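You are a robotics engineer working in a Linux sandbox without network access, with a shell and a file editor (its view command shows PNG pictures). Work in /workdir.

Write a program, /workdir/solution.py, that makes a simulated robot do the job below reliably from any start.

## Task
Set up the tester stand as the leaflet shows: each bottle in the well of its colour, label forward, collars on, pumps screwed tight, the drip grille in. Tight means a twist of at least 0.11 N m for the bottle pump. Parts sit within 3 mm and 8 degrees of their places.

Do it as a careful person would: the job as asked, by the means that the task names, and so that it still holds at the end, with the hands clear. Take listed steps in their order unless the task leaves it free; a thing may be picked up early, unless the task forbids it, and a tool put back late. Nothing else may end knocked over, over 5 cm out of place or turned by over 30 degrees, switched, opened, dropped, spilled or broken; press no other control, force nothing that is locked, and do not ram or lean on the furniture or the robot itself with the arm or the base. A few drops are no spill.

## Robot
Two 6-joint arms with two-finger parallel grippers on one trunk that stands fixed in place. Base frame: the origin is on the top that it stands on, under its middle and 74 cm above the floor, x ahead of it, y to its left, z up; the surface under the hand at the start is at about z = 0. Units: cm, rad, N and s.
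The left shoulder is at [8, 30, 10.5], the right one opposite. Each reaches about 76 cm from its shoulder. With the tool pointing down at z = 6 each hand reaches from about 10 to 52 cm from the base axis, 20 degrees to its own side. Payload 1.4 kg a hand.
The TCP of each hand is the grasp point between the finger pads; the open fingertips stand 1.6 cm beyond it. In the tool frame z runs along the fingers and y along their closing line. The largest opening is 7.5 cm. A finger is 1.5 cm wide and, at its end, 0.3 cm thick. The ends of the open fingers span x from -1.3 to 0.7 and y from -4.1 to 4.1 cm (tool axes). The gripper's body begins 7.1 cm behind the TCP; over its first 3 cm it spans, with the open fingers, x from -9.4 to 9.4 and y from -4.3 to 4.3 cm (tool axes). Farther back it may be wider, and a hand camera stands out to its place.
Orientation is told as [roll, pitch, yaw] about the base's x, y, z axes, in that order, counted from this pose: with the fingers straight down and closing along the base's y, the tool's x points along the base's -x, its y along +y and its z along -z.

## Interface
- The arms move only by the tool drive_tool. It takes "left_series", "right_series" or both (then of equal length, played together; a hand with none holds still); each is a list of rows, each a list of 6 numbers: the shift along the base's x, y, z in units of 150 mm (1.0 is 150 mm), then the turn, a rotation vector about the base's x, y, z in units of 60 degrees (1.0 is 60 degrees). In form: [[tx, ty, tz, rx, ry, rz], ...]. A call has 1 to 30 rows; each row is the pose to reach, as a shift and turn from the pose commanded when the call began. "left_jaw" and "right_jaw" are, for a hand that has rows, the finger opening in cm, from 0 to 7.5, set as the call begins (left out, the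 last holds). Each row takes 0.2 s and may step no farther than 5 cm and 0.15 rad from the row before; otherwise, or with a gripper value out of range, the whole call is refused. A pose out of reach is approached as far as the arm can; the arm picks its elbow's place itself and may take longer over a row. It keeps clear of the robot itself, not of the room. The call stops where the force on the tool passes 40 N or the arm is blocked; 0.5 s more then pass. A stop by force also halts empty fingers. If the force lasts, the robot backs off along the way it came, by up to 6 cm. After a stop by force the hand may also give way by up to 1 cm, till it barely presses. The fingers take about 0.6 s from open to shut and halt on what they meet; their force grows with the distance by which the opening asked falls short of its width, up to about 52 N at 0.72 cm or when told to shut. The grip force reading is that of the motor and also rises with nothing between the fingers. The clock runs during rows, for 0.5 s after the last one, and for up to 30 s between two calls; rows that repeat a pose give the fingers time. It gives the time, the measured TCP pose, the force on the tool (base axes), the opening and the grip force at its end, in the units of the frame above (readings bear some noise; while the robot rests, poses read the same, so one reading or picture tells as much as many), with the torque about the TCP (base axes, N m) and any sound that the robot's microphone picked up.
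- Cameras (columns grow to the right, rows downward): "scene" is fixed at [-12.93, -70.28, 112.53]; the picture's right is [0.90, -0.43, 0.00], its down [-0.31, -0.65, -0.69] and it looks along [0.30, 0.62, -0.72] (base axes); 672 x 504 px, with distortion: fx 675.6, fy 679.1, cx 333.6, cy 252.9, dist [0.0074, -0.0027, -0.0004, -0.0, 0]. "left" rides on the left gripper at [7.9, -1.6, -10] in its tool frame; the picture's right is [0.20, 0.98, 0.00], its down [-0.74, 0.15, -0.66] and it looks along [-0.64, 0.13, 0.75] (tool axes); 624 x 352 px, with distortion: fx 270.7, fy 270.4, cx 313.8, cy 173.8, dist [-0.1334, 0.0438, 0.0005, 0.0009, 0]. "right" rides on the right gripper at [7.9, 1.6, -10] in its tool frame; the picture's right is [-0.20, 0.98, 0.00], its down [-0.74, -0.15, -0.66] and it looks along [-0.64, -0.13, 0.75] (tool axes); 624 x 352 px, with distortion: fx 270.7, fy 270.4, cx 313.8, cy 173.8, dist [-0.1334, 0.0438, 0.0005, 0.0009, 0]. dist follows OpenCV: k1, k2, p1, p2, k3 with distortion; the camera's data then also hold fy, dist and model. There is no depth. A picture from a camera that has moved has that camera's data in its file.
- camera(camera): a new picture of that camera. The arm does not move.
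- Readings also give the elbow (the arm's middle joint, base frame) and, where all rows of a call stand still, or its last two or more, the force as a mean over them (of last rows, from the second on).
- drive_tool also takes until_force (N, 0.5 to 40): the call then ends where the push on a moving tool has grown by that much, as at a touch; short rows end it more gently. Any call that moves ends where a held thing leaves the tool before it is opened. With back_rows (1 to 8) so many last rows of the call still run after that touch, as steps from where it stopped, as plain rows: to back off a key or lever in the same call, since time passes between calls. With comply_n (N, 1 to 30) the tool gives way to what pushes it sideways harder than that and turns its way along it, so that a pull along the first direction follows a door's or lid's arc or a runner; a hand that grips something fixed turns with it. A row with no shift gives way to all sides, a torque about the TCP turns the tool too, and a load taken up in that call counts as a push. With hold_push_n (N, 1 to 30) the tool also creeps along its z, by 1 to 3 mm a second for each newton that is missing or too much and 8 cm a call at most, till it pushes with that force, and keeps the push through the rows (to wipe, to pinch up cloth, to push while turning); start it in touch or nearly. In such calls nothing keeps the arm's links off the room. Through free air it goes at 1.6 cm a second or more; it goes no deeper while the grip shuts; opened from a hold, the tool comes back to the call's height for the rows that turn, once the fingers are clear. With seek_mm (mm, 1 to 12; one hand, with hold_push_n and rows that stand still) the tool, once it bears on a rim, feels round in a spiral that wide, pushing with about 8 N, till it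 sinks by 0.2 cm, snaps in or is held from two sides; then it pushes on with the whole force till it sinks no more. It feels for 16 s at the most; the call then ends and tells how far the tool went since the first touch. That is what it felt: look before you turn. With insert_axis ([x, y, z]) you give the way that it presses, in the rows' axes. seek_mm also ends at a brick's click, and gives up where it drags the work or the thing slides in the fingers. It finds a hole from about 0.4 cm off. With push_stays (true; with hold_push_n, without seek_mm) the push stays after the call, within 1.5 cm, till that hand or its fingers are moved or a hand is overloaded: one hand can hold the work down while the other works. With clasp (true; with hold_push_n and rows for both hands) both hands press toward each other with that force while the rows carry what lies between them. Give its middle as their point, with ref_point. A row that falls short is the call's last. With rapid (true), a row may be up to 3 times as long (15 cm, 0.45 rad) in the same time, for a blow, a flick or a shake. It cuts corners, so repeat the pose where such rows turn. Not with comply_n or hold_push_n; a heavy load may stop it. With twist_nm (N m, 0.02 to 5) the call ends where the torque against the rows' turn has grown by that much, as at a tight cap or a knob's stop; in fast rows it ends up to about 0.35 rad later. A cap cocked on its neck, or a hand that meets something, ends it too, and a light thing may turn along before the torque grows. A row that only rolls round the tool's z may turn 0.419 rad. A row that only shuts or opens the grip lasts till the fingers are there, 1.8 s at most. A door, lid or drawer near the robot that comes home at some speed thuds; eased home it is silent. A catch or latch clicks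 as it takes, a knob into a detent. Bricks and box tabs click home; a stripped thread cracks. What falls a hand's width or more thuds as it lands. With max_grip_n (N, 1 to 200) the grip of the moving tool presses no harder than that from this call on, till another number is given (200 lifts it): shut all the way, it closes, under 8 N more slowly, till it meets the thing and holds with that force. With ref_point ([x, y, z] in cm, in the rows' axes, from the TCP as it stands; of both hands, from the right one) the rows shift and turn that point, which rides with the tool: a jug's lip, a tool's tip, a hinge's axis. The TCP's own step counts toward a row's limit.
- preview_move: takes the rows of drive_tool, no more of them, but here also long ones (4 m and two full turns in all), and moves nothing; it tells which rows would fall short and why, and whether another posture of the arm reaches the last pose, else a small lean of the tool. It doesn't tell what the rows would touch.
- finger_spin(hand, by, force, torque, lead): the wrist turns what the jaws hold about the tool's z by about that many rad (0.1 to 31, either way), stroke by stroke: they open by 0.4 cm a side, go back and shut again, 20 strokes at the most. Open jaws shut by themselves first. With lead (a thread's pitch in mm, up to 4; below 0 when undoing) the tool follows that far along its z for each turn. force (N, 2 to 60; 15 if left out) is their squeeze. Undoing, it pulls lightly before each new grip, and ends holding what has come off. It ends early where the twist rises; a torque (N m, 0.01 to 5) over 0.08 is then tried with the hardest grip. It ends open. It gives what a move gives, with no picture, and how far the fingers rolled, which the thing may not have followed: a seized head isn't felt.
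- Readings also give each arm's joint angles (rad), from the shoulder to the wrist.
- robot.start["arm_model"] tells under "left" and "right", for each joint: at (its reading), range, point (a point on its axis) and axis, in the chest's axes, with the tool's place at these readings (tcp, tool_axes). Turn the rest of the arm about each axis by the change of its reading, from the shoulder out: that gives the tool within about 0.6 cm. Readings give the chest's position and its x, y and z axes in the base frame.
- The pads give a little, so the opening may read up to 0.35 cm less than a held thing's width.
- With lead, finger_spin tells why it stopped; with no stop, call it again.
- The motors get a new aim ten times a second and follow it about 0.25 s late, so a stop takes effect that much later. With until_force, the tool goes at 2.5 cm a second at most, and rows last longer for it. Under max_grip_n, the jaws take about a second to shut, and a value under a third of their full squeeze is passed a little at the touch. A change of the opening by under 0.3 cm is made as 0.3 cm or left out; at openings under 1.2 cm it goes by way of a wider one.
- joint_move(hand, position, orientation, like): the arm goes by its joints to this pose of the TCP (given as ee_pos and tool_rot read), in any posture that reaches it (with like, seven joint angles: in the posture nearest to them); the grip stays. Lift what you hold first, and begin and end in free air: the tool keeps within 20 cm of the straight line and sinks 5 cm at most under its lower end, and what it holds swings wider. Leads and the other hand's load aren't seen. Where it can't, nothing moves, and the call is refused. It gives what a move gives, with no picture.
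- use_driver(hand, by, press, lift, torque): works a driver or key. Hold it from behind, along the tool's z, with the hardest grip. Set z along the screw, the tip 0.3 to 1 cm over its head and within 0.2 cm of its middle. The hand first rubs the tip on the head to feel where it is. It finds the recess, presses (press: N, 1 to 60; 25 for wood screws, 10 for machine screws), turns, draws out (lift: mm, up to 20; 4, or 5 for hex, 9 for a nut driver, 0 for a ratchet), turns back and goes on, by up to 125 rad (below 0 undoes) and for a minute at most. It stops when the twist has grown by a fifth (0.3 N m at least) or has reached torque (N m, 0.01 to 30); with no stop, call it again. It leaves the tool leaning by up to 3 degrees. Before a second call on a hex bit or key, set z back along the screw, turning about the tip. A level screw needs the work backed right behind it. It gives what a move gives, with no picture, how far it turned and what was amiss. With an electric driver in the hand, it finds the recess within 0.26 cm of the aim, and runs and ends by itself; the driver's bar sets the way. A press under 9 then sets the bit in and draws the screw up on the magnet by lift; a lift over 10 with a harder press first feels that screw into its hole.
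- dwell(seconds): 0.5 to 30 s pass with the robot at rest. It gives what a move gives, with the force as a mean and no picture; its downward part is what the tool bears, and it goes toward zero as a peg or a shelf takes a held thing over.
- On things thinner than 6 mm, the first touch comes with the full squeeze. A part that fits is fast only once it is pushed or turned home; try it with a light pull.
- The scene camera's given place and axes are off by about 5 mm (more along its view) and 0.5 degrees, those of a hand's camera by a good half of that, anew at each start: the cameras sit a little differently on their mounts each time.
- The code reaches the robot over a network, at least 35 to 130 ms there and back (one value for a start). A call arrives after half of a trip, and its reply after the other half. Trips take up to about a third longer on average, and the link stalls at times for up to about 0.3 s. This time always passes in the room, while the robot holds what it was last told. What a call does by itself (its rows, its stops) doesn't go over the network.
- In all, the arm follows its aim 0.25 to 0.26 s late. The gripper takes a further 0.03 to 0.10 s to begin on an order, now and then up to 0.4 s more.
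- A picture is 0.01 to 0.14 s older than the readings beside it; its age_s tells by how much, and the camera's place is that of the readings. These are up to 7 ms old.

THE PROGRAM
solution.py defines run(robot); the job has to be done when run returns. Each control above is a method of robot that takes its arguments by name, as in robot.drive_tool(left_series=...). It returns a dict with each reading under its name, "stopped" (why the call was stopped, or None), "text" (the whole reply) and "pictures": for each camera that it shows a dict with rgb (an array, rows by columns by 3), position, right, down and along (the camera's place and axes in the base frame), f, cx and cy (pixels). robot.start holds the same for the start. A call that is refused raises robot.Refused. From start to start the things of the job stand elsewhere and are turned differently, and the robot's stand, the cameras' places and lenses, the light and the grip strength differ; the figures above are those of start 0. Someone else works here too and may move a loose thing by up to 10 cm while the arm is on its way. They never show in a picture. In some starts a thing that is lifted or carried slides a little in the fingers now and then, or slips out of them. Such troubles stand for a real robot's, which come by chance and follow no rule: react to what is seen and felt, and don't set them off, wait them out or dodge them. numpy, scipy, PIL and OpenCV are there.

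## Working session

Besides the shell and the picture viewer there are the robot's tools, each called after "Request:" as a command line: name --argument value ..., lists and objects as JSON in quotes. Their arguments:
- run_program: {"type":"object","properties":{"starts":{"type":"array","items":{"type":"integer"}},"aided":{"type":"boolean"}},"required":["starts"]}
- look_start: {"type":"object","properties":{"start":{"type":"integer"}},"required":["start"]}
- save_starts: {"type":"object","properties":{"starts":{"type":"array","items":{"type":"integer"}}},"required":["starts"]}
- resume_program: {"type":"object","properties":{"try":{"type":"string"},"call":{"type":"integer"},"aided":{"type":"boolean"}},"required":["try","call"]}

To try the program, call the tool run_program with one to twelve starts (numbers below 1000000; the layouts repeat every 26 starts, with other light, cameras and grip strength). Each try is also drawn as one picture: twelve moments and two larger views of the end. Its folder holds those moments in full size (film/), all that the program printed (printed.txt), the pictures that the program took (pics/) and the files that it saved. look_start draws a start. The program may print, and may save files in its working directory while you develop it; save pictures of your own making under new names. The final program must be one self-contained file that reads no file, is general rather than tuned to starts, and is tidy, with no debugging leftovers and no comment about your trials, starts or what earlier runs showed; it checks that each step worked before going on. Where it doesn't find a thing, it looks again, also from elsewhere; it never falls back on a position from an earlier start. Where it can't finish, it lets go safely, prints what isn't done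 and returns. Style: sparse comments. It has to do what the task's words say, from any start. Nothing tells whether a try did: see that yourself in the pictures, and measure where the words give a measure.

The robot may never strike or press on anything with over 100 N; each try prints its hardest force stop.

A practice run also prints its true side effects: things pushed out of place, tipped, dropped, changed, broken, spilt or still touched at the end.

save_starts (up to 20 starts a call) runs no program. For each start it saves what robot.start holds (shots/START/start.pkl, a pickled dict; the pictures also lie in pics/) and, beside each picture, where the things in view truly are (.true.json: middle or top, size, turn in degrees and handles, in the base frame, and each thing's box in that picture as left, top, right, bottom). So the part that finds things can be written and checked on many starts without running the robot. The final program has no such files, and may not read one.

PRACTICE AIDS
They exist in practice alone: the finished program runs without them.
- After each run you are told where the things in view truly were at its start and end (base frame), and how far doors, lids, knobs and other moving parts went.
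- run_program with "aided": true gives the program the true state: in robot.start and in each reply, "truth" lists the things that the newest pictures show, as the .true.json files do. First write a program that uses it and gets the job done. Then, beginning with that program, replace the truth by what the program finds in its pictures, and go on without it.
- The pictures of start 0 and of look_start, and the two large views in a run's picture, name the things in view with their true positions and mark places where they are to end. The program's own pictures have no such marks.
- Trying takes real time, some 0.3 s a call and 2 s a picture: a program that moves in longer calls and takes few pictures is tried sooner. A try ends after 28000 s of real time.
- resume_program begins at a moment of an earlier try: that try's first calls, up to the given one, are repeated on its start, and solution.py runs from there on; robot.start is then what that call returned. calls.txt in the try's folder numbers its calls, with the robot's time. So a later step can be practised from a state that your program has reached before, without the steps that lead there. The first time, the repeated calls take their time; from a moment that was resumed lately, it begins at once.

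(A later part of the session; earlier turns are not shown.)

```bash
cd /workdir/dev; cat p0.py p1.py p2.py
```

```text
"""Sets up the tester stand: grille, bottles, collars and pumps, in the leaflet's order.

Lengths are in cm, angles in rad; a pose is a 4 x 4 matrix in the base frame.
"""
import contextlib
import itertools
import math
from collections import namedtuple
from functools import cached_property

import cv2
import numpy as np
from scipy import ndimage
from scipy.sparse.csgraph import dijkstra
from scipy.spatial.distance import cdist
from scipy.spatial.transform import Rotation

PI = math.pi
DEG = PI / 180
EX, EY, EZ = np.eye(3)
HANDS = ("left", "right")


# ---------------------------------------------------------------- geometry

def norm(v):
    return np.linalg.norm(v, axis=-1)


def unit(v):
    v = np.asarray(v, float)
    return v / np.maximum(norm(v), 1e-9)[..., None]


def wrap(angle):
    return (angle + PI) % (2 * PI) - PI


def rot(vector):
    return Rotation.from_rotvec(vector).as_matrix()


def rotvec(matrix):
    return Rotation.from_matrix(matrix[..., :3, :3]).as_rotvec()


def pose(position=(0, 0, 0), axes=np.eye(3)):
    position, axes = np.asarray(position, float), np.asarray(axes, float)
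    out = np.zeros(np.broadcast_shapes(position.shape[:-1], axes.shape[:-2]) + (4, 4))
    out[..., :3, :3], out[..., :3, 3], out[..., 3, 3] = axes, position, 1
    return out


def flat(x, y, yaw=0.0, z=0.0):
    return pose((x, y, z), rot(EZ * yaw))


def inv(t):
    back = np.swapaxes(t[..., :3, :3], -1, -2)
    return pose(-(back @ t[..., :3, 3:])[..., 0], back)


def carry(t, points):
    return np.asarray(points, float) @ np.swapaxes(t[..., :3, :3], -1, -2) + t[..., None, :3, 3]


def point(t, p):
    return t[..., :3, :3] @ np.asarray(p, float) + t[..., :3, 3]


def yaw_of(t):
    return math.atan2(t[1, 0], t[0, 0])


def angle_between(a, b):
    return np.arccos(np.clip(np.sum(unit(a) * unit(b), -1), -1, 1))


def axes_from(z, x):
    z = unit(z)
    y = unit(np.cross(z, x))
    return np.stack([np.cross(y, z), y, z + 0 * y], -1)


def shifted(t, shift):
    return pose(t[..., :3, 3] + shift, t[..., :3, :3])


def turned(t, vector, about):
    r = rot(vector)
    return pose(about - r @ np.asarray(about, float), r) @ t


def nudged(t, step):
    """The pose moved by step: a shift and a turn in its own axes."""
    return t @ pose(step[:3], rot(step[3:]))


def step_between(a, b):
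    d = inv(a) @ b
    return np.concatenate([d[..., :3, 3], rotvec(d)], -1)


def blend(a, b, shares):
    shares = np.asarray(shares, float)[:, None]
    turn = rotvec(b[:3, :3] @ a[:3, :3].T)
    return pose(a[:3, 3] + shares * (b[:3, 3] - a[:3, 3]), rot(shares * turn) @ a[:3, :3])


def grid(*axes):
    return np.stack(np.meshgrid(*axes, indexing="ij"), -1).reshape(-1, len(axes)).astype(float)


def circle(radius, z, count=24):
    a = np.arange(count) * 2 * PI / count
    return np.stack([radius * np.cos(a), radius * np.sin(a), z + 0 * a], -1)


# ---------------------------------------------------------------- kinematics

TOOL_DOWN = np.diag([-1.0, 1.0, -1.0])
FLANGE_TO_TOOL = pose((16.63, 0, -4.4), [[0, 0, 1], [0, 1, 0], [-1, 0, 0]])
UPPER_ARM, FOREARM, WRIST = 26.4, (24.5, 6.0), 7.4
BASES = {"left": np.array([6.0, 30.0, 10.5]), "right": np.array([6.0, -30.0, 10.5])}
LOWER = np.array([-2.58, -1.536, 0.035, -1.536, -1.536, -2.059])
UPPER = np.array([2.58, 2.059, 3.054, 1.536, 1.536, 2.059])


def joints_read(hand, angles):
    """Readings as (swing, shoulder, elbow, pitch, side, roll), the same senses for both arms."""
    side = 1 if hand == "right" else -1
    a = angles
    return np.array([side * a[0], a[1], a[3], a[4], side * (PI / 2 - a[5]), side * a[6]])


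def hinge(axis, angle, position=(0, 0, 0)):
    i, j = (axis + 1) % 3, (axis + 2) % 3
    out = np.zeros(np.shape(angle) + (4, 4))
    out[..., i, i] = out[..., j, j] = np.cos(angle)
    out[..., j, i], out[..., i, j] = np.sin(angle), -np.sin(angle)
    out[..., axis, axis] = out[..., 3, 3] = 1
    out[..., :3, 3] = position
    return out


def links(hand, q):
    """The poses of the six links and of the tool."""
    q = np.moveaxis(np.asarray(q, float), -1, 0)
    out = [hinge(2, q[0], BASES[hand])]
    for step in (hinge(1, q[1], (2, 0, 0)), hinge(1, q[2] - PI / 2, (0, 0, UPPER_ARM)),
                 hinge(1, q[3], (FOREARM[0], 0, FOREARM[1])), hinge(2, q[4], (WRIST, 0, 0)),
                 hinge(0, q[5]), FLANGE_TO_TOOL):
        out.append(out[-1] @ step)
    return out


def forward(hand, q):
    return links(hand, q)[-1]


def inverse(hand, tool, zeros=0.0):
    """Joint angles for tool poses, and how far they stay inside their ranges (below 0: out of reach)."""
    flange = tool @ inv(FLANGE_TO_TOOL)
    w = flange[..., :3, 3] - BASES[hand]
    swing = np.arctan2(w[..., 1], w[..., 0])
    r = (hinge(2, -swing) @ flange)[..., :3, :3]
    side = np.arcsin(np.clip(r[..., 1, 0], -1, 1))
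    pitch = np.arctan2(-r[..., 2, 0], r[..., 0, 0])
    roll = np.arctan2(-r[..., 1, 2], r[..., 1, 1])
    out = np.hypot(w[..., 0], w[..., 1]) - 2 - WRIST * np.cos(pitch)
    up = w[..., 2] + WRIST * np.sin(pitch)
    fore, crook = math.hypot(*FOREARM), math.atan2(FOREARM[1], FOREARM[0])
    cosine = (out ** 2 + up ** 2 - UPPER_ARM ** 2 - fore ** 2) / (2 * UPPER_ARM * fore)
    bend = np.arccos(np.clip(cosine, -1, 1))
    shoulder = np.arctan2(out, up) - np.arctan2(fore * np.sin(bend), UPPER_ARM + fore * np.cos(bend))
    elbow = bend + crook
    q = np.stack([swing, shoulder, elbow, pitch - shoulder - elbow + PI / 2, side, roll], -1)
    return q, np.minimum(slack(q - zeros), 0.5 * (bend - 0.35))


def slack(q):
    return np.minimum(q - LOWER, UPPER - q).min(-1)


def jacobian(hand, q):
    """The tool's step in its own axes for a small turn of each joint."""
    frames = links(hand, q)
    tool = frames[-1]
    axes = np.array([f[:3, i] for f, i in zip(frames, (2, 1, 1, 1, 2, 0))])
    levers = tool[:3, 3] - np.array([f[:3, 3] for f in frames[:6]])
    return np.vstack([(np.cross(axes, levers) @ tool[:3, :3]).T, (axes @ tool[:3, :3]).T])


# ---------------------------------------------------------------- pictures

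# hue and its spread in degrees, least saturation, least brightness
PAINTS = {"purple": (44, 17, 0.13, 0.05), "pink": (10, 16, 0.13, 0.4), "orange": (-61, 12, 0.42, 0.3),
          "yellow": (-82, 9, 0.36, 0.35), "green": (-128, 18, 0.26, 0.2), "blue": (150, 18, 0.22, 0.2)}
COLOURS = ("blue", "orange", "green", "pink")


def ramp(x, width):
    return np.clip(0.5 + x / width, 0, 1)


def sample(image, uv, outside=0.0):
    uv = np.asarray(uv, np.float32)
    flat_uv = uv.reshape(-1, 2)
    count = len(flat_uv)
    padded = np.zeros((count // 1024 + 1, 1024, 2), np.float32)
    padded.reshape(-1, 2)[:count] = flat_uv
    out = cv2.remap(image, padded, None, cv2.INTER_LINEAR, borderValue=(outside,) * 3)
    return out.reshape((-1,) + image.shape[2:])[:count].reshape(uv.shape[:-1] + image.shape[2:])


class Picture:
    """A camera picture, balanced so that the table is a grey of brightness 1."""

    def __init__(self, data, camera="scene", cast=None):
        self.raw, self.camera = np.asarray(data["rgb"]), camera
        u, _, v = np.linalg.svd(np.array([data["right"], data["down"], data["along"]], float).T)
        self.given = pose(data["position"], u @ v)
        self.pose, self.q, self.width, self.tool = self.given, np.zeros(6), 0.0, None
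        self.focal = np.array([data["f"], data.get("fy", data["f"])], float)
        self.centre = np.array([data["cx"], data["cy"]], float) - 0.5
        self.dist = np.array(data.get("dist", np.zeros(5)), float)
        self.hidden = np.zeros(self.raw.shape[:2], np.float32)
        self.cast, self.masks = cast, {}

    def lens(self, local):
        depth = np.maximum(local[..., 2], 0.5)
        x, y = np.clip(local[..., 0] / depth, -3, 3), np.clip(local[..., 1] / depth, -3, 3)
        k1, k2, p1, p2, k3 = self.dist
        r = x * x + y * y
        g = 1 + r * (k1 + r * (k2 + r * k3))
        uv = np.stack([x * g + 2 * p1 * x * y + p2 * (r + 2 * x * x),
                       y * g + p1 * (r + 2 * y * y) + 2 * p2 * x * y], -1) * self.focal + self.centre
        return np.where(local[..., 2:] > 0.5, uv, -1e3)

    def project(self, points):
        return self.lens((np.asarray(points, float) - self.pose[:3, 3]) @ self.pose[:3, :3])

    def rays(self, uv):
        (fx, fy), (cx, cy) = self.focal, self.centre
        xy = cv2.undistortPoints(np.asarray(uv, float).reshape(-1, 1, 2),
                                 np.array([[fx, 0, cx], [0, fy, cy], [0, 0, 1]]), self.dist)[:, 0]
        return unit(np.c_[xy, np.ones(len(xy))] @ self.pose[:3, :3].T)

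    def on_level(self, uv, z):
        rays = self.rays(uv)
        return self.pose[:3, 3] + rays * ((z - self.pose[2, 3]) / np.minimum(rays[:, 2], -1e-3))[:, None]

    def scale(self, points):
        """Pixels to a centimetre there."""
        way = points - self.pose[:3, 3]
        return self.focal[0] / norm(way) / np.maximum(unit(way) @ self.pose[:3, 2], 0.6) ** 0.8

    def shows(self, uv):
        return sample(self.hidden, uv, 1.0) < 0.01

    def hide(self, points, margin, mask=None):
        local, mask = carry(inv(self.pose), points), self.hidden if mask is None else mask
        local = local[local[:, 2] > np.maximum(0.6, 0.45 * norm(local[:, :2]))]
        if len(local) >= 3:
            hull = cv2.convexHull(self.lens(local).round().astype(np.int32))
            cv2.fillConvexPoly(mask, hull, 1.0)
            cv2.polylines(mask, [hull], True, 1.0, 2 * margin + 1)

    def hide_balls(self, balls, margin):
        for ball in balls:
            across = axes_from(ball[:3] - self.pose[:3, 3], EX + 0.3 * EY)
            if angle_between(across[:, 2], self.pose[:3, 2]) < 1.2:
                self.hide(ball[:3] + circle(1.08 * ball[3], 0, 8) @ across.T, margin)

    @cached_property
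    def white(self):
        soft = cv2.blur(self.raw, (5, 5)).astype(np.float32)
        uv = self.project(grid(np.arange(8, 56, 1.0), np.arange(-50, 50, 1.0), [0]))
        for pixels in (sample(soft, uv[self.shows(uv)]), soft[::4, ::4].reshape(-1, 3)):
            cast = np.array([1.02, 1.0, 0.94]) if self.cast is None else self.cast
            level = pixels / cast + 1
            grey = pixels[(level.max(1) < 1.17 * level.min(1)) & (pixels[:, 1] > 75)]
            if len(grey) > 100:
                return np.median(grey, 0) if self.cast is None else np.median(grey[:, 1]) * cast
        return 135 * cast

    @cached_property
    def rgb(self):
        return cv2.GaussianBlur((self.raw / self.white).astype(np.float32), (0, 0), 0.6)

    @cached_property
    def light(self):
        return self.rgb.mean(2)

    def tint(self, haze):
        """Hue and saturation; more haze leaves dark pixels less of their colour."""
        log = np.log(cv2.GaussianBlur(self.rgb, (0, 0), 0.5) + haze)
        a, b = log[..., 0] - log[..., 1], log[..., 2] - log[..., 1]
        return np.arctan2(b, a) / DEG, np.hypot(a, b)

    @cached_property
    def chroma(self):
        return self.tint(0.046)

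    def mask(self, paint):
        """How surely each pixel has this paint, from 0 to 1."""
        if paint not in self.masks:
            self.masks[paint] = self.classify(paint).astype(np.float32)
        return self.masks[paint]

    def classify(self, paint):
        hue, saturation = self.tint(0.012) if paint.startswith("any") else self.chroma
        if paint.split()[-1] in PAINTS:
            middle, spread, least, dimmest = PAINTS[paint.split()[-1]]
            off = np.abs((hue - middle + 180) % 360 - 180)
            pure = ramp(spread - off, 8) * ramp(saturation - least, 0.6 * least)
            if paint.startswith("any"):
                return 0.5 * pure + 0.5 * ramp(spread + 6 - off, 12) * ramp(saturation - 0.45 * least - 0.008 / (self.light + 0.01), 0.4 * least)
            return pure * ramp(self.rgb.max(2) - dimmest, 0.5 * dimmest)
        if paint == "tag":
            return np.max([self.mask(c) for c in COLOURS], 0) * ramp(self.light - 0.5, 0.2)
        if paint == "black":
            return ramp(0.5 - self.light, 0.3) * ramp(0.22 - saturation, 0.14)
        if paint == "dark":
            return ramp(0.6 - self.light, 0.7)
        if paint in ("shade", "shine"):
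            return np.log(self.light + 0.05) * (1.5 if paint == "shine" else -1.1)
        if paint == "white":
            size = 9 if self.camera == "scene" else 21
            floor = cv2.morphologyEx(self.light, cv2.MORPH_OPEN, np.ones((size, size)))
            return ramp(self.light - floor - 0.13, 0.2) * ramp(self.light - 0.9, 0.3) * ramp(0.16 - saturation, 0.1)
        if paint == "grey":
            return ramp(0.8 - self.light, 0.3) * ramp(self.light - 0.35, 0.15) * ramp(0.17 - saturation, 0.1)
        if paint == "table":
            return ramp(0.3 - np.abs(self.light - 1.02), 0.1) * ramp(0.11 - saturation, 0.04)
        raise KeyError(paint)


# ---------------------------------------------------------------- fitting shapes to pictures

class Covers:
    """Solids that hide what lies behind them."""

    def __init__(self, solids):
        self.back = inv(np.array([s.frame for s in solids]).reshape(-1, 4, 4))
        self.half = np.array([s.half - 0.1 * s.radius * (EX + EY) + 0.15 for s in solids]).reshape(-1, 1, 3)

    def block(self, eye, points):
        start = carry(self.back, [eye])
        way = carry(self.back, points - 0.45 * unit(points - eye)) - start + 1e-9
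        a, b = (-self.half - start) / way, (self.half - start) / way
        enter, leave = np.minimum(a, b).max(2), np.maximum(a, b).min(2)
        return ((enter < leave) & (enter < 1) & (leave > 0)).any(0)


class Edges:
    """Points on a shape's edges as one camera sees them, with the paint on their inner side."""

    def __init__(self, picture, view):
        self.picture, self.view = picture, view
        self.eye = inv(view)[:3, 3]
        self.parts = []

    def pixels(self, points):
        return self.picture.lens(np.asarray(points, float) @ self.view[:3, :3].T + self.view[:3, 3])

    def hull(self, cloud):
        cloud = np.asarray(cloud, float)
        local = carry(self.view, cloud)
        xy = local[:, :2] / np.maximum(local[:, 2:], 0.5)
        return cloud[cv2.convexHull((300 * xy).astype(np.float32), returnPoints=False)[:, 0]]

    def within(self, corners, uv, margin=0.0):
        ends = self.pixels(corners)
        along = unit(np.roll(ends, -1, 0) - ends)
        offset = uv[:, None] - ends
        depth = along[:, 0] * offset[..., 1] - along[:, 1] * offset[..., 0]
        return (depth >= -margin).all(1)

    def outline(self, cloud, paint, spacing=0.4, behind=(), inside=(), hole=False, keep=None, weight=1.0):
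        """The outline of a convex piece, where the pieces in behind don't cover it."""
        corners = self.hull(cloud)
        sides = np.roll(corners, -1, 0) - corners
        ends = np.cumsum(norm(sides))
        at = np.arange(0.5 * spacing, ends[-1], spacing)
        k = np.searchsorted(ends, at)
        along = unit(sides[k])
< truncated lines 388-504 >
...x(self.expected, 1.0), self.expected / max(total, 1.0)
        self.covariance = np.linalg.inv(self.information + stiffness)
        self.strain = math.sqrt(off @ stiffness @ off)


# ---------------------------------------------------------------- the things

Solid = namedtuple("Solid", "frame half radius")


def block(x, y, low, high, radius=0.0, at=np.eye(4)):
    """An upright box with half sizes x and y, its upright edges rounded."""
    return Solid(at @ pose((0, 0, (low + high) / 2)), np.array([x, y, (high - low) / 2]), radius)


def drum(radius, low, high, at=np.eye(4)):
    return block(radius, radius, low, high, radius, at)


def rim(x, y, radius, z, count=24):
    a = (np.arange(count) + 0.5) * 2 * PI / count
    way = np.c_[np.cos(a), np.sin(a)]
    return np.c_[np.sign(way) * (x - radius, y - radius) + radius * way, z + 0 * a]


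def octagon(x, y, z, chamfer=0.46):
    return np.r_[grid([-x, x], [chamfer - y, y - chamfer], [z]), grid([chamfer - x, x - chamfer], [-y, y], [z])]


def corners(solid):
    (x, y, z), count = solid.half, 12 if solid.radius else 4
    return carry(solid.frame, np.r_[rim(x, y, solid.radius, -z, count), rim(x, y, solid.radius, z, count)])


# the heights over the seat at which a part meets an opening and at which it is surely in, and the play that it has there
Gate = namedtuple("Gate", "entry inside play")
Grips = namedtuple("Grips", "tool width opening cost")


def leaning(turns, leans):
    """Tool axes that point down, lean toward the side away from the camera and are turned about the vertical."""
    return rot(np.outer(turns, EZ)) @ TOOL_DOWN @ rot(np.outer(leans, -EY))


def pinching(axes, x, tip):
    """Tool poses with the fingertips' pads over (x, 0) and their lowest corner at the height tip."""
    position = -axes @ (0.05, 0, 1.1) + np.outer(x, EX)
    position[:, 2] = tip - (axes[:, 2] @ np.transpose([(-0.45, 0, 1.55), (0.6, 0, 1.6), (-1.3, 0, 0.3)])).min(1)
    return pose(position, axes)


def with_openings(tool, width, cost):
    width = width + np.zeros(len(tool))
    return Grips(np.r_[tool, tool], np.r_[width, width], np.r_[width + 2.4, width + 1.1], np.r_[cost, cost + 1.5])


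class Thing:
    """A part goes to its seat through GATES and is let go at the height RELEASE over it; the open hand stands BACK from it."""

    SOLIDS, GATES, MARGIN, RELEASE, BACK, SQUEEZE = (), (), 0.0, -0.3, 4.5, 45
    SPREAD, FINEST = (2.0, 2.0, 0.2, 0.012, 0.012, 0.4), 99

    def __init__(self, place, colour=None):
        self.pose, self.colour = place, colour
        self.spread, self.merit, self.views = np.diag(np.square(self.SPREAD)), 0.0, []
        self.sure, self.seated, self.failures, self.label = False, False, 0, 0.0

    def __str__(self):
        return " ".join(filter(None, (self.colour, type(self).__name__.lower())))

    def solids(self, place=None):
        return [s._replace(frame=(self.pose if place is None else place) @ s.frame) for s in self.SOLIDS]

    def variants(self, place):
        """Other poses that look much the same."""
        return []

    def odds(self, place):
        """How natural it is for the thing to rest like that."""
        return 1.0

    def resting(self):
        """Its pose when it is put down on the origin."""
        return np.eye(4)

    @property
    def centre(self):
        return point(self.pose, self.SOLIDS[0].frame[:3, 3])

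    @property
    def hover(self):
        return self.GATES[0].entry + 1.2

    @property
    def tilt(self):
        return angle_between(self.pose[:3, 2], EZ)

    @cached_property
    def skin(self):
        """Points all over the thing, in its own frame."""
        points = []
        for s in self.SOLIDS:
            if s.radius:
                levels = np.linspace(-s.half[2], s.half[2], 2 + int(s.half[2]))
                local = np.concatenate([rim(*s.half[:2], s.radius, z, 8 if s.radius > 0.5 else 2) for z in levels])
            else:
                local = grid(*[np.linspace(-h, h, 2 + int(h / 1.2)) for h in s.half])
            points.append(carry(s.frame, local))
        return np.concatenate(points)


class Stand(Thing):
    """Its x runs along it to the right and its y to the back."""

    LENGTH, DEPTH, TOP = 16.4, 6.25, 3.2
    WELLS = grid((np.arange(4) - 1.5) * 8.2, [2.76], [0.8])
    TROUGH = np.array([0, -3.5, 2.6])
    TAGS = grid(WELLS[:, 0], [-0.375], [TOP + 0.04])
    SOLIDS = block(LENGTH, DEPTH, 0, TOP), block(LENGTH + 2.2, 1.4, 0, 0.5)
    colours = ("tag",) * 4

    def draw(self, edges):
        def free(points):
            return (points[:, 2] > self.TOP - 0.01) | ((np.abs(points[:, 1]) > 2) & (points[:, 1] > 0.01 - self.DEPTH))

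        edges.outline(corners(self.SOLIDS[0]), "purple", 0.7, keep=free)
        for tag, paint in zip(self.TAGS, self.colours):
            edges.outline(tag + grid([-2.3, 2.3], [-0.445, 0.445], [0]), paint)


class Rack(Thing):
    BESIDE_STAND = flat(32.0, -1.45)
    SOLIDS, MARGIN = (block(7.1, 7.1, 0, 7.9), block(9.4, 1.4, 0, 0.5)), 0.2

    def draw(self, edges):
        edges.outline(corners(self.SOLIDS[0]), "shade", 0.9)
        for hole in grid([-4.23, 4.23], [-4.23, 4.23], [0]):
            edges.outline(circle(0.68, 7.9, 12) + hole, "shade", 0.4, weight=1.5)


class Leaflet(Thing):
    FACE = pose((0, -9.65, 0), rot(-28 * DEG * EX))
    SOLIDS, MARGIN = (block(21, 2.5, 0, 30, at=FACE @ pose((0, 2.5, 0))), block(21, 9.65, 0, 0.3)), 0.7

    def draw(self, edges):
        edges.outline(carry(self.FACE, grid([-21, 21], [0], [0.2, 29.9])), "shine", 1.0)


class Wall(Thing):
    SOLIDS = (block(150, 20, 0, 100, at=pose((0, 20, 0))),)


class Bottle(Thing):
    """It stands on its origin, with the label toward -y."""

    SHOULDER, MOUTH, GATES, BACK = 9.0, 11.4, (Gate(2.4, 0.2, 0.3),), 6.5
    SOLIDS = block(2.3, 1.8, 0, SHOULDER, 0.55), drum(1.1, SHOULDER, MOUTH)
    BODY = np.r_[octagon(2.26, 1.75, 0), octagon(2.26, 1.75, 8.63), octagon(2.0, 1.5, SHOULDER - 0.03)]
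    NECK = np.r_[circle(1.04, SHOULDER), circle(1.04, 10.2)]
    THREAD = np.r_[circle(1.08, 10.2), circle(1.08, 11.2), circle(0.93, MOUTH)]
    LABEL = grid([-1.7, 1.7], [-1.75], [2.52, 7.92])

    def draw(self, edges):
        paint, facing = "any " + self.colour, unit(edges.eye - np.outer([5, self.SHOULDER, self.MOUTH], EZ))

        def plain(points):
            return ((points[:, 2] > 2.8) | (not self.seated)) & ((points[:, 2] < 8.9) | (abs(facing[1, 2] - 0.15) > 0.15))

        edges.outline(self.BODY, paint, 0.35, behind=[self.NECK, self.THREAD], keep=plain)
        edges.outline(self.THREAD, paint, 0.2, behind=[self.BODY, self.NECK])
        edges.outline(self.NECK, paint, 0.2, behind=[self.BODY, self.THREAD])
        if facing[0, 1] < -0.3:
            edges.outline(self.LABEL, paint, 0.5, hole=True, keep=plain)
        if facing[2, 2] > 0.3 and norm(edges.eye) < 60:
            edges.outline(circle(0.8, self.MOUTH), "shade", 0.25)

    def variants(self, place):
        return [place @ flat(0, 0, yaw) for yaw in np.arange(1, 10) * PI / 5]

    def odds(self, place):
        return 1.0 if place[2, 2] > 0.99 else 0.8

    def grips(self):
        turn, lean = grid(np.arange(4) * PI / 2, np.arange(-90, 91, 9) * DEG).T
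        narrow = np.abs(np.sin(turn)) < 0.5
        body = with_openings(pose((0, 0, 6.5), leaning(turn, lean)), np.where(narrow, 3.6, 4.6),
                             2 * (lean - 0.35) ** 2 + 0.4 * narrow)
        turn, lean = grid(np.arange(18) * PI / 9, np.array([66, 80]) * DEG).T
        axes = leaning(turn, lean)
        neck = with_openings(pose(10.4 * EZ - axes @ (0.05, 0, 0.7), axes), 2.2, 4 + 0 * turn)
        return Grips(*map(np.concatenate, zip(body, neck)))


class Collar(Thing):
    SOLIDS, GATES, RELEASE = (drum(1.8, 0, 1),), (Gate(2.4, 1.55, 0.2),), 0.25
    SPREAD = (1.5, 1.5, 0.2, 0.02, 0.02, 0.01)
    OUTSIDE, BORE = np.r_[circle(1.79, 0, 32), circle(1.79, 1, 32)], (circle(1.2, 0, 32), circle(1.2, 1, 32))

    def draw(self, edges):
        edges.outline(self.OUTSIDE, "yellow", 0.25)
        for ring, other in (self.BORE, self.BORE[::-1]):
            edges.outline(ring, "yellow", 0.25, inside=[other], hole=True)

    def grips(self):
        turn, lean = grid(np.arange(24) * PI / 12, np.arange(-30, 41, 10) * DEG).T
        return with_openings(pinching(leaning(turn, lean), 0 * turn, 0.1), 3.5, 3.5 * lean ** 2)


class Grille(Thing):
    TOP, SLOTS, GATES = 1.4, np.arange(-13.0, 14), (Gate(0.6, -0.3, 0.22),)
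    SPREAD, FINEST = (0.3, 0.3, 0.3, 0.012, 0.012, 0.03), 2
    SOLIDS = (block(14, 1.8, 0, TOP),)

    def draw(self, edges):
        edges.rectangles(grid(self.SLOTS, [0], [self.TOP]), 0.21, 1.5, "shade")

    def odds(self, place):
        return 1.0 if place[2, 2] > 0.9995 else 0.85

    def grips(self):
        turn, lean, x = grid([0, PI], np.arange(-32, 33, 8) * DEG, [-4, -2, 0, 2, 4]).T
        return with_openings(pinching(leaning(turn, lean), x, 0.65), 3.6, 10 * lean ** 2 + 0.2 * (x - 1.5 * np.cos(turn)) ** 2)


class Pump(Thing):
    """Its origin is under the cap, with the head toward +z and the spout toward +x."""

    TIP, REST, GATES = -7.1, 10.5, (Gate(8.0, 4.8, 0.6), Gate(0.9, -0.2, 0.22))
    THREAD, wound, tight = 730 * DEG, 0.0, False
    SPREAD = (1.2, 1.2, 0.6, 0.14, 0.14, 0.14)
    SOLIDS = (drum(1.52, 0, 1.85), drum(1.35, 1.85, 4.25), block(0.95, 0.36, 3.35, 4.1, at=pose((2, 0, 0))),
              drum(0.42, -1.6, 0), drum(0.22, TIP, -1.6))
    CAP = np.r_[circle(1.54, 0), circle(1.54, 1.85)]
    HEAD = np.r_[circle(1.35, 2.45), circle(1.35, 3.9), circle(1.05, 4.25)]
    SPOUT = grid([1.2, 2.95], [-0.36, 0.36], [3.35, 4.1])
    HOUSING = np.r_[circle(0.42, 0, 12), circle(0.42, -1.2, 12), circle(0.22, -1.8, 12)]
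    TUBE = np.r_[circle(0.22, -2, 12), circle(0.22, TIP + 0.4, 12), circle(0.15, TIP, 12)]

    def draw(self, edges):
        edges.outline(self.CAP, "black", 0.25, behind=[self.HEAD, self.HOUSING, self.SPOUT])
        edges.outline(self.HEAD, "black", 0.25, behind=[self.CAP, self.SPOUT])
        edges.outline(self.SPOUT, "black", 0.2, behind=[self.HEAD, self.CAP])
        if not self.seated:
            paint = "white" if self.tilt > 0.9 else "grey"
            edges.outline(self.TUBE, paint, 0.3, behind=[self.CAP, self.HEAD, self.HOUSING])
            edges.outline(self.HOUSING, paint, 0.2, behind=[self.CAP, self.HEAD, self.TUBE])
            if unit(edges.eye)[2] < -0.25 and norm(edges.eye) < 25:
                edges.outline(circle(1.2, 0), "shade", 0.25, behind=[self.HOUSING])

    def variants(self, place):
        return [place @ flat(0, 0, roll) for roll in np.arange(1, 7) * 2 * PI / 7]

    def odds(self, place):
        return 0.82 + 0.18 * math.exp(-0.5 * ((place[2, 3] - 1.65) / 0.5) ** 2 - 0.5 * ((place[2, 2] + 0.06) / 0.12) ** 2)

    def resting(self):
        roll = math.atan2(self.pose[2, 1], self.pose[2, 0]) if self.tilt > 0.5 else PI / 2
        axes = rot(-93 * DEG * EY) @ rot(-math.copysign(min(abs(roll), 1.75), roll) * EZ)
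        return pose(1.55 * EZ + axes @ (0, 0, 1.4) * (1, 1, 0), axes)

    def grips(self):
        level = math.atan2(self.pose[2, 1], self.pose[2, 0])
        rolls = np.arange(-2, 3) * 10 * DEG if self.tilt > 0.5 else np.arange(-4, 5) * 20 * DEG
        side, roll, lean = grid([0, PI], rolls, np.array([-102, -90, -78, -64, 46, 55, 64, 73, 82, 91, 102]) * DEG).T
        axes = leaning(level + side + roll, lean)
        tool = pose(0.95 * EZ - axes @ (0.05, 0, 0.75), axes)
        end_on = (lean < 0) * np.maximum(1.5, 12 * (lean + 1.65))
        grips = with_openings(tool, 3.04, 14 * roll ** 2 * (self.tilt > 0.5) + end_on + 0.5 * (np.abs(lean) - 1.2) ** 2)
        gaps = self.spout_gaps(grips.tool, grips.width)
        grips = grips._replace(cost=grips.cost + 5 * np.maximum(0.6 - gaps, 0))
        return Grips(*(column[gaps > 0.33] for column in grips))

    def spout_gaps(self, tools, width):
        """How far the spout is from the fingers' way when they close to that width; tools are in the pump's frame."""
        x, y, z = carry(inv(tools), grid(np.linspace(1.3, 2.95, 8), [-0.36, 0.36], [3.35, 4.1])).T
        return np.max([width / 2 + 0.25 - np.abs(y), x - 0.8, z - 1.6, 0.78 * (0.81 * z - 1.56 - x)], 0).min(0)


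# ---------------------------------------------------------------- the robot's shape

FINGER = np.array([(0.46, 0, 1.6), (0.745, 0.19, 1.35), (0.79, 0.656, -1.41), (0.86, 1.92, -4.6),
                   (-0.47, -0.04, 1.25), (-1.56, -0.05, 0.0), (-3.99, 0.06, -3.0)])
# along a finger: z, its far and near edges in x, its thickness, and the number of balls across it
FINGER_CUTS = ((1.45, -0.5, 0.65, 0.3, 3), (0.8, -1.0, 0.75, 0.36, 3), (0.0, -1.6, 0.8, 0.48, 4),
               (-0.9, -2.3, 0.8, 0.62, 4), (-1.9, -3.1, 0.8, 0.9, 4), (-3.1, -4.1, 0.85, 1.35, 4),
               (-4.5, -5.2, 0.9, 1.9, 4), (-6.0, -7.5, 0.9, 2.4, 4))
LINK_BALLS = {1: [(0, 0, z, 4.2) for z in (8, 14, 20)],
              2: [(3, 0, 3, 6.5)] + [(x, 0, 6, 3.6) for x in (10, 15, 20, 24)],
              3: [(0, 0, 0, 4.5), (7.4, 0, 7, 4), (7.4, 0, 3, 3.6)],
              5: [(0, 0, 0, 3.4), (4, 0, 0, 3.4)]}


def draw_fingers(edges, width):
    for side in (-1, 1):
        ends = (FINGER + (0, width / 2, 0)) * (1, side, 1)
        for i, j in ((0, 1), (1, 2), (2, 3), (4, 5), (5, 6)):
            z = (ends[i, 2] + ends[j, 2]) / 2
            inner = (-0.3, side * (width / 2 + 0.15), z - 0.5) if i < 4 else (0.7, side * (width / 2 + 0.2), z)
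            edges.line(ends[i], ends[j], np.array(inner), "dark", 0.15 if i in (0, 1, 4) else 0.3)


def finger_clouds(width):
    tip = [(0.5, 0, 1.65), (0.8, 0.25, 1.45), (-0.4, 0, 1.5), (-0.4, 0.25, 1.45),
           (0.8, 0, -1.4), (0.8, 0.7, -1.4), (-2.7, 0, -1.4), (-2.7, 0.7, -1.4)]
    root = tip[4:] + [(0.9, 0, -7), (0.9, 2.5, -5.6), (0.9, 2.5, -7), (-7.2, 0, -7), (-7.2, 2.5, -7)]
    return [(np.array(piece) + (0, width / 2, 0)) * (1, side, 1) for piece in (tip, root) for side in (-1, 1)]


def finger_balls(width):
    """Balls (x, y, z, radius) that fill the fingers, in the tool's frame."""
    return np.array([(x, side * (width + thick) / 2, z, thick / 2) for side in (-1, 1)
                     for z, far, near, thick, count in FINGER_CUTS
                     for x in np.linspace(far + thick / 2, near - thick / 2, count)])


def gripper_balls(hand, width):
    balls = [(x, y, -8.4, 1.7) for x in (-7.9, -5.4, -3, -0.6) for y in (-2.9, 0, 2.9)]
    aside = -1.7 if hand == "left" else 1.7
    balls += [(x, aside * x / 8.6, -11.8, 1.2) for x in (1, 3.5, 6)] + [(8.6, aside, -10.9, 2.0)]
    return np.r_[finger_balls(width), balls]


def moved_balls(frames, balls):
    balls = np.asarray(balls, float)
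    centres = carry(frames, balls[:, :3])
    return np.concatenate([centres, np.broadcast_to(balls[:, 3:], centres.shape[:-1] + (1,))], -1)


def arm_balls(hand, q, at_tool):
    frames = links(hand, q)
    return np.concatenate([moved_balls(frames[k], balls) for k, balls in (*LINK_BALLS.items(), (6, at_tool))], -2)
```

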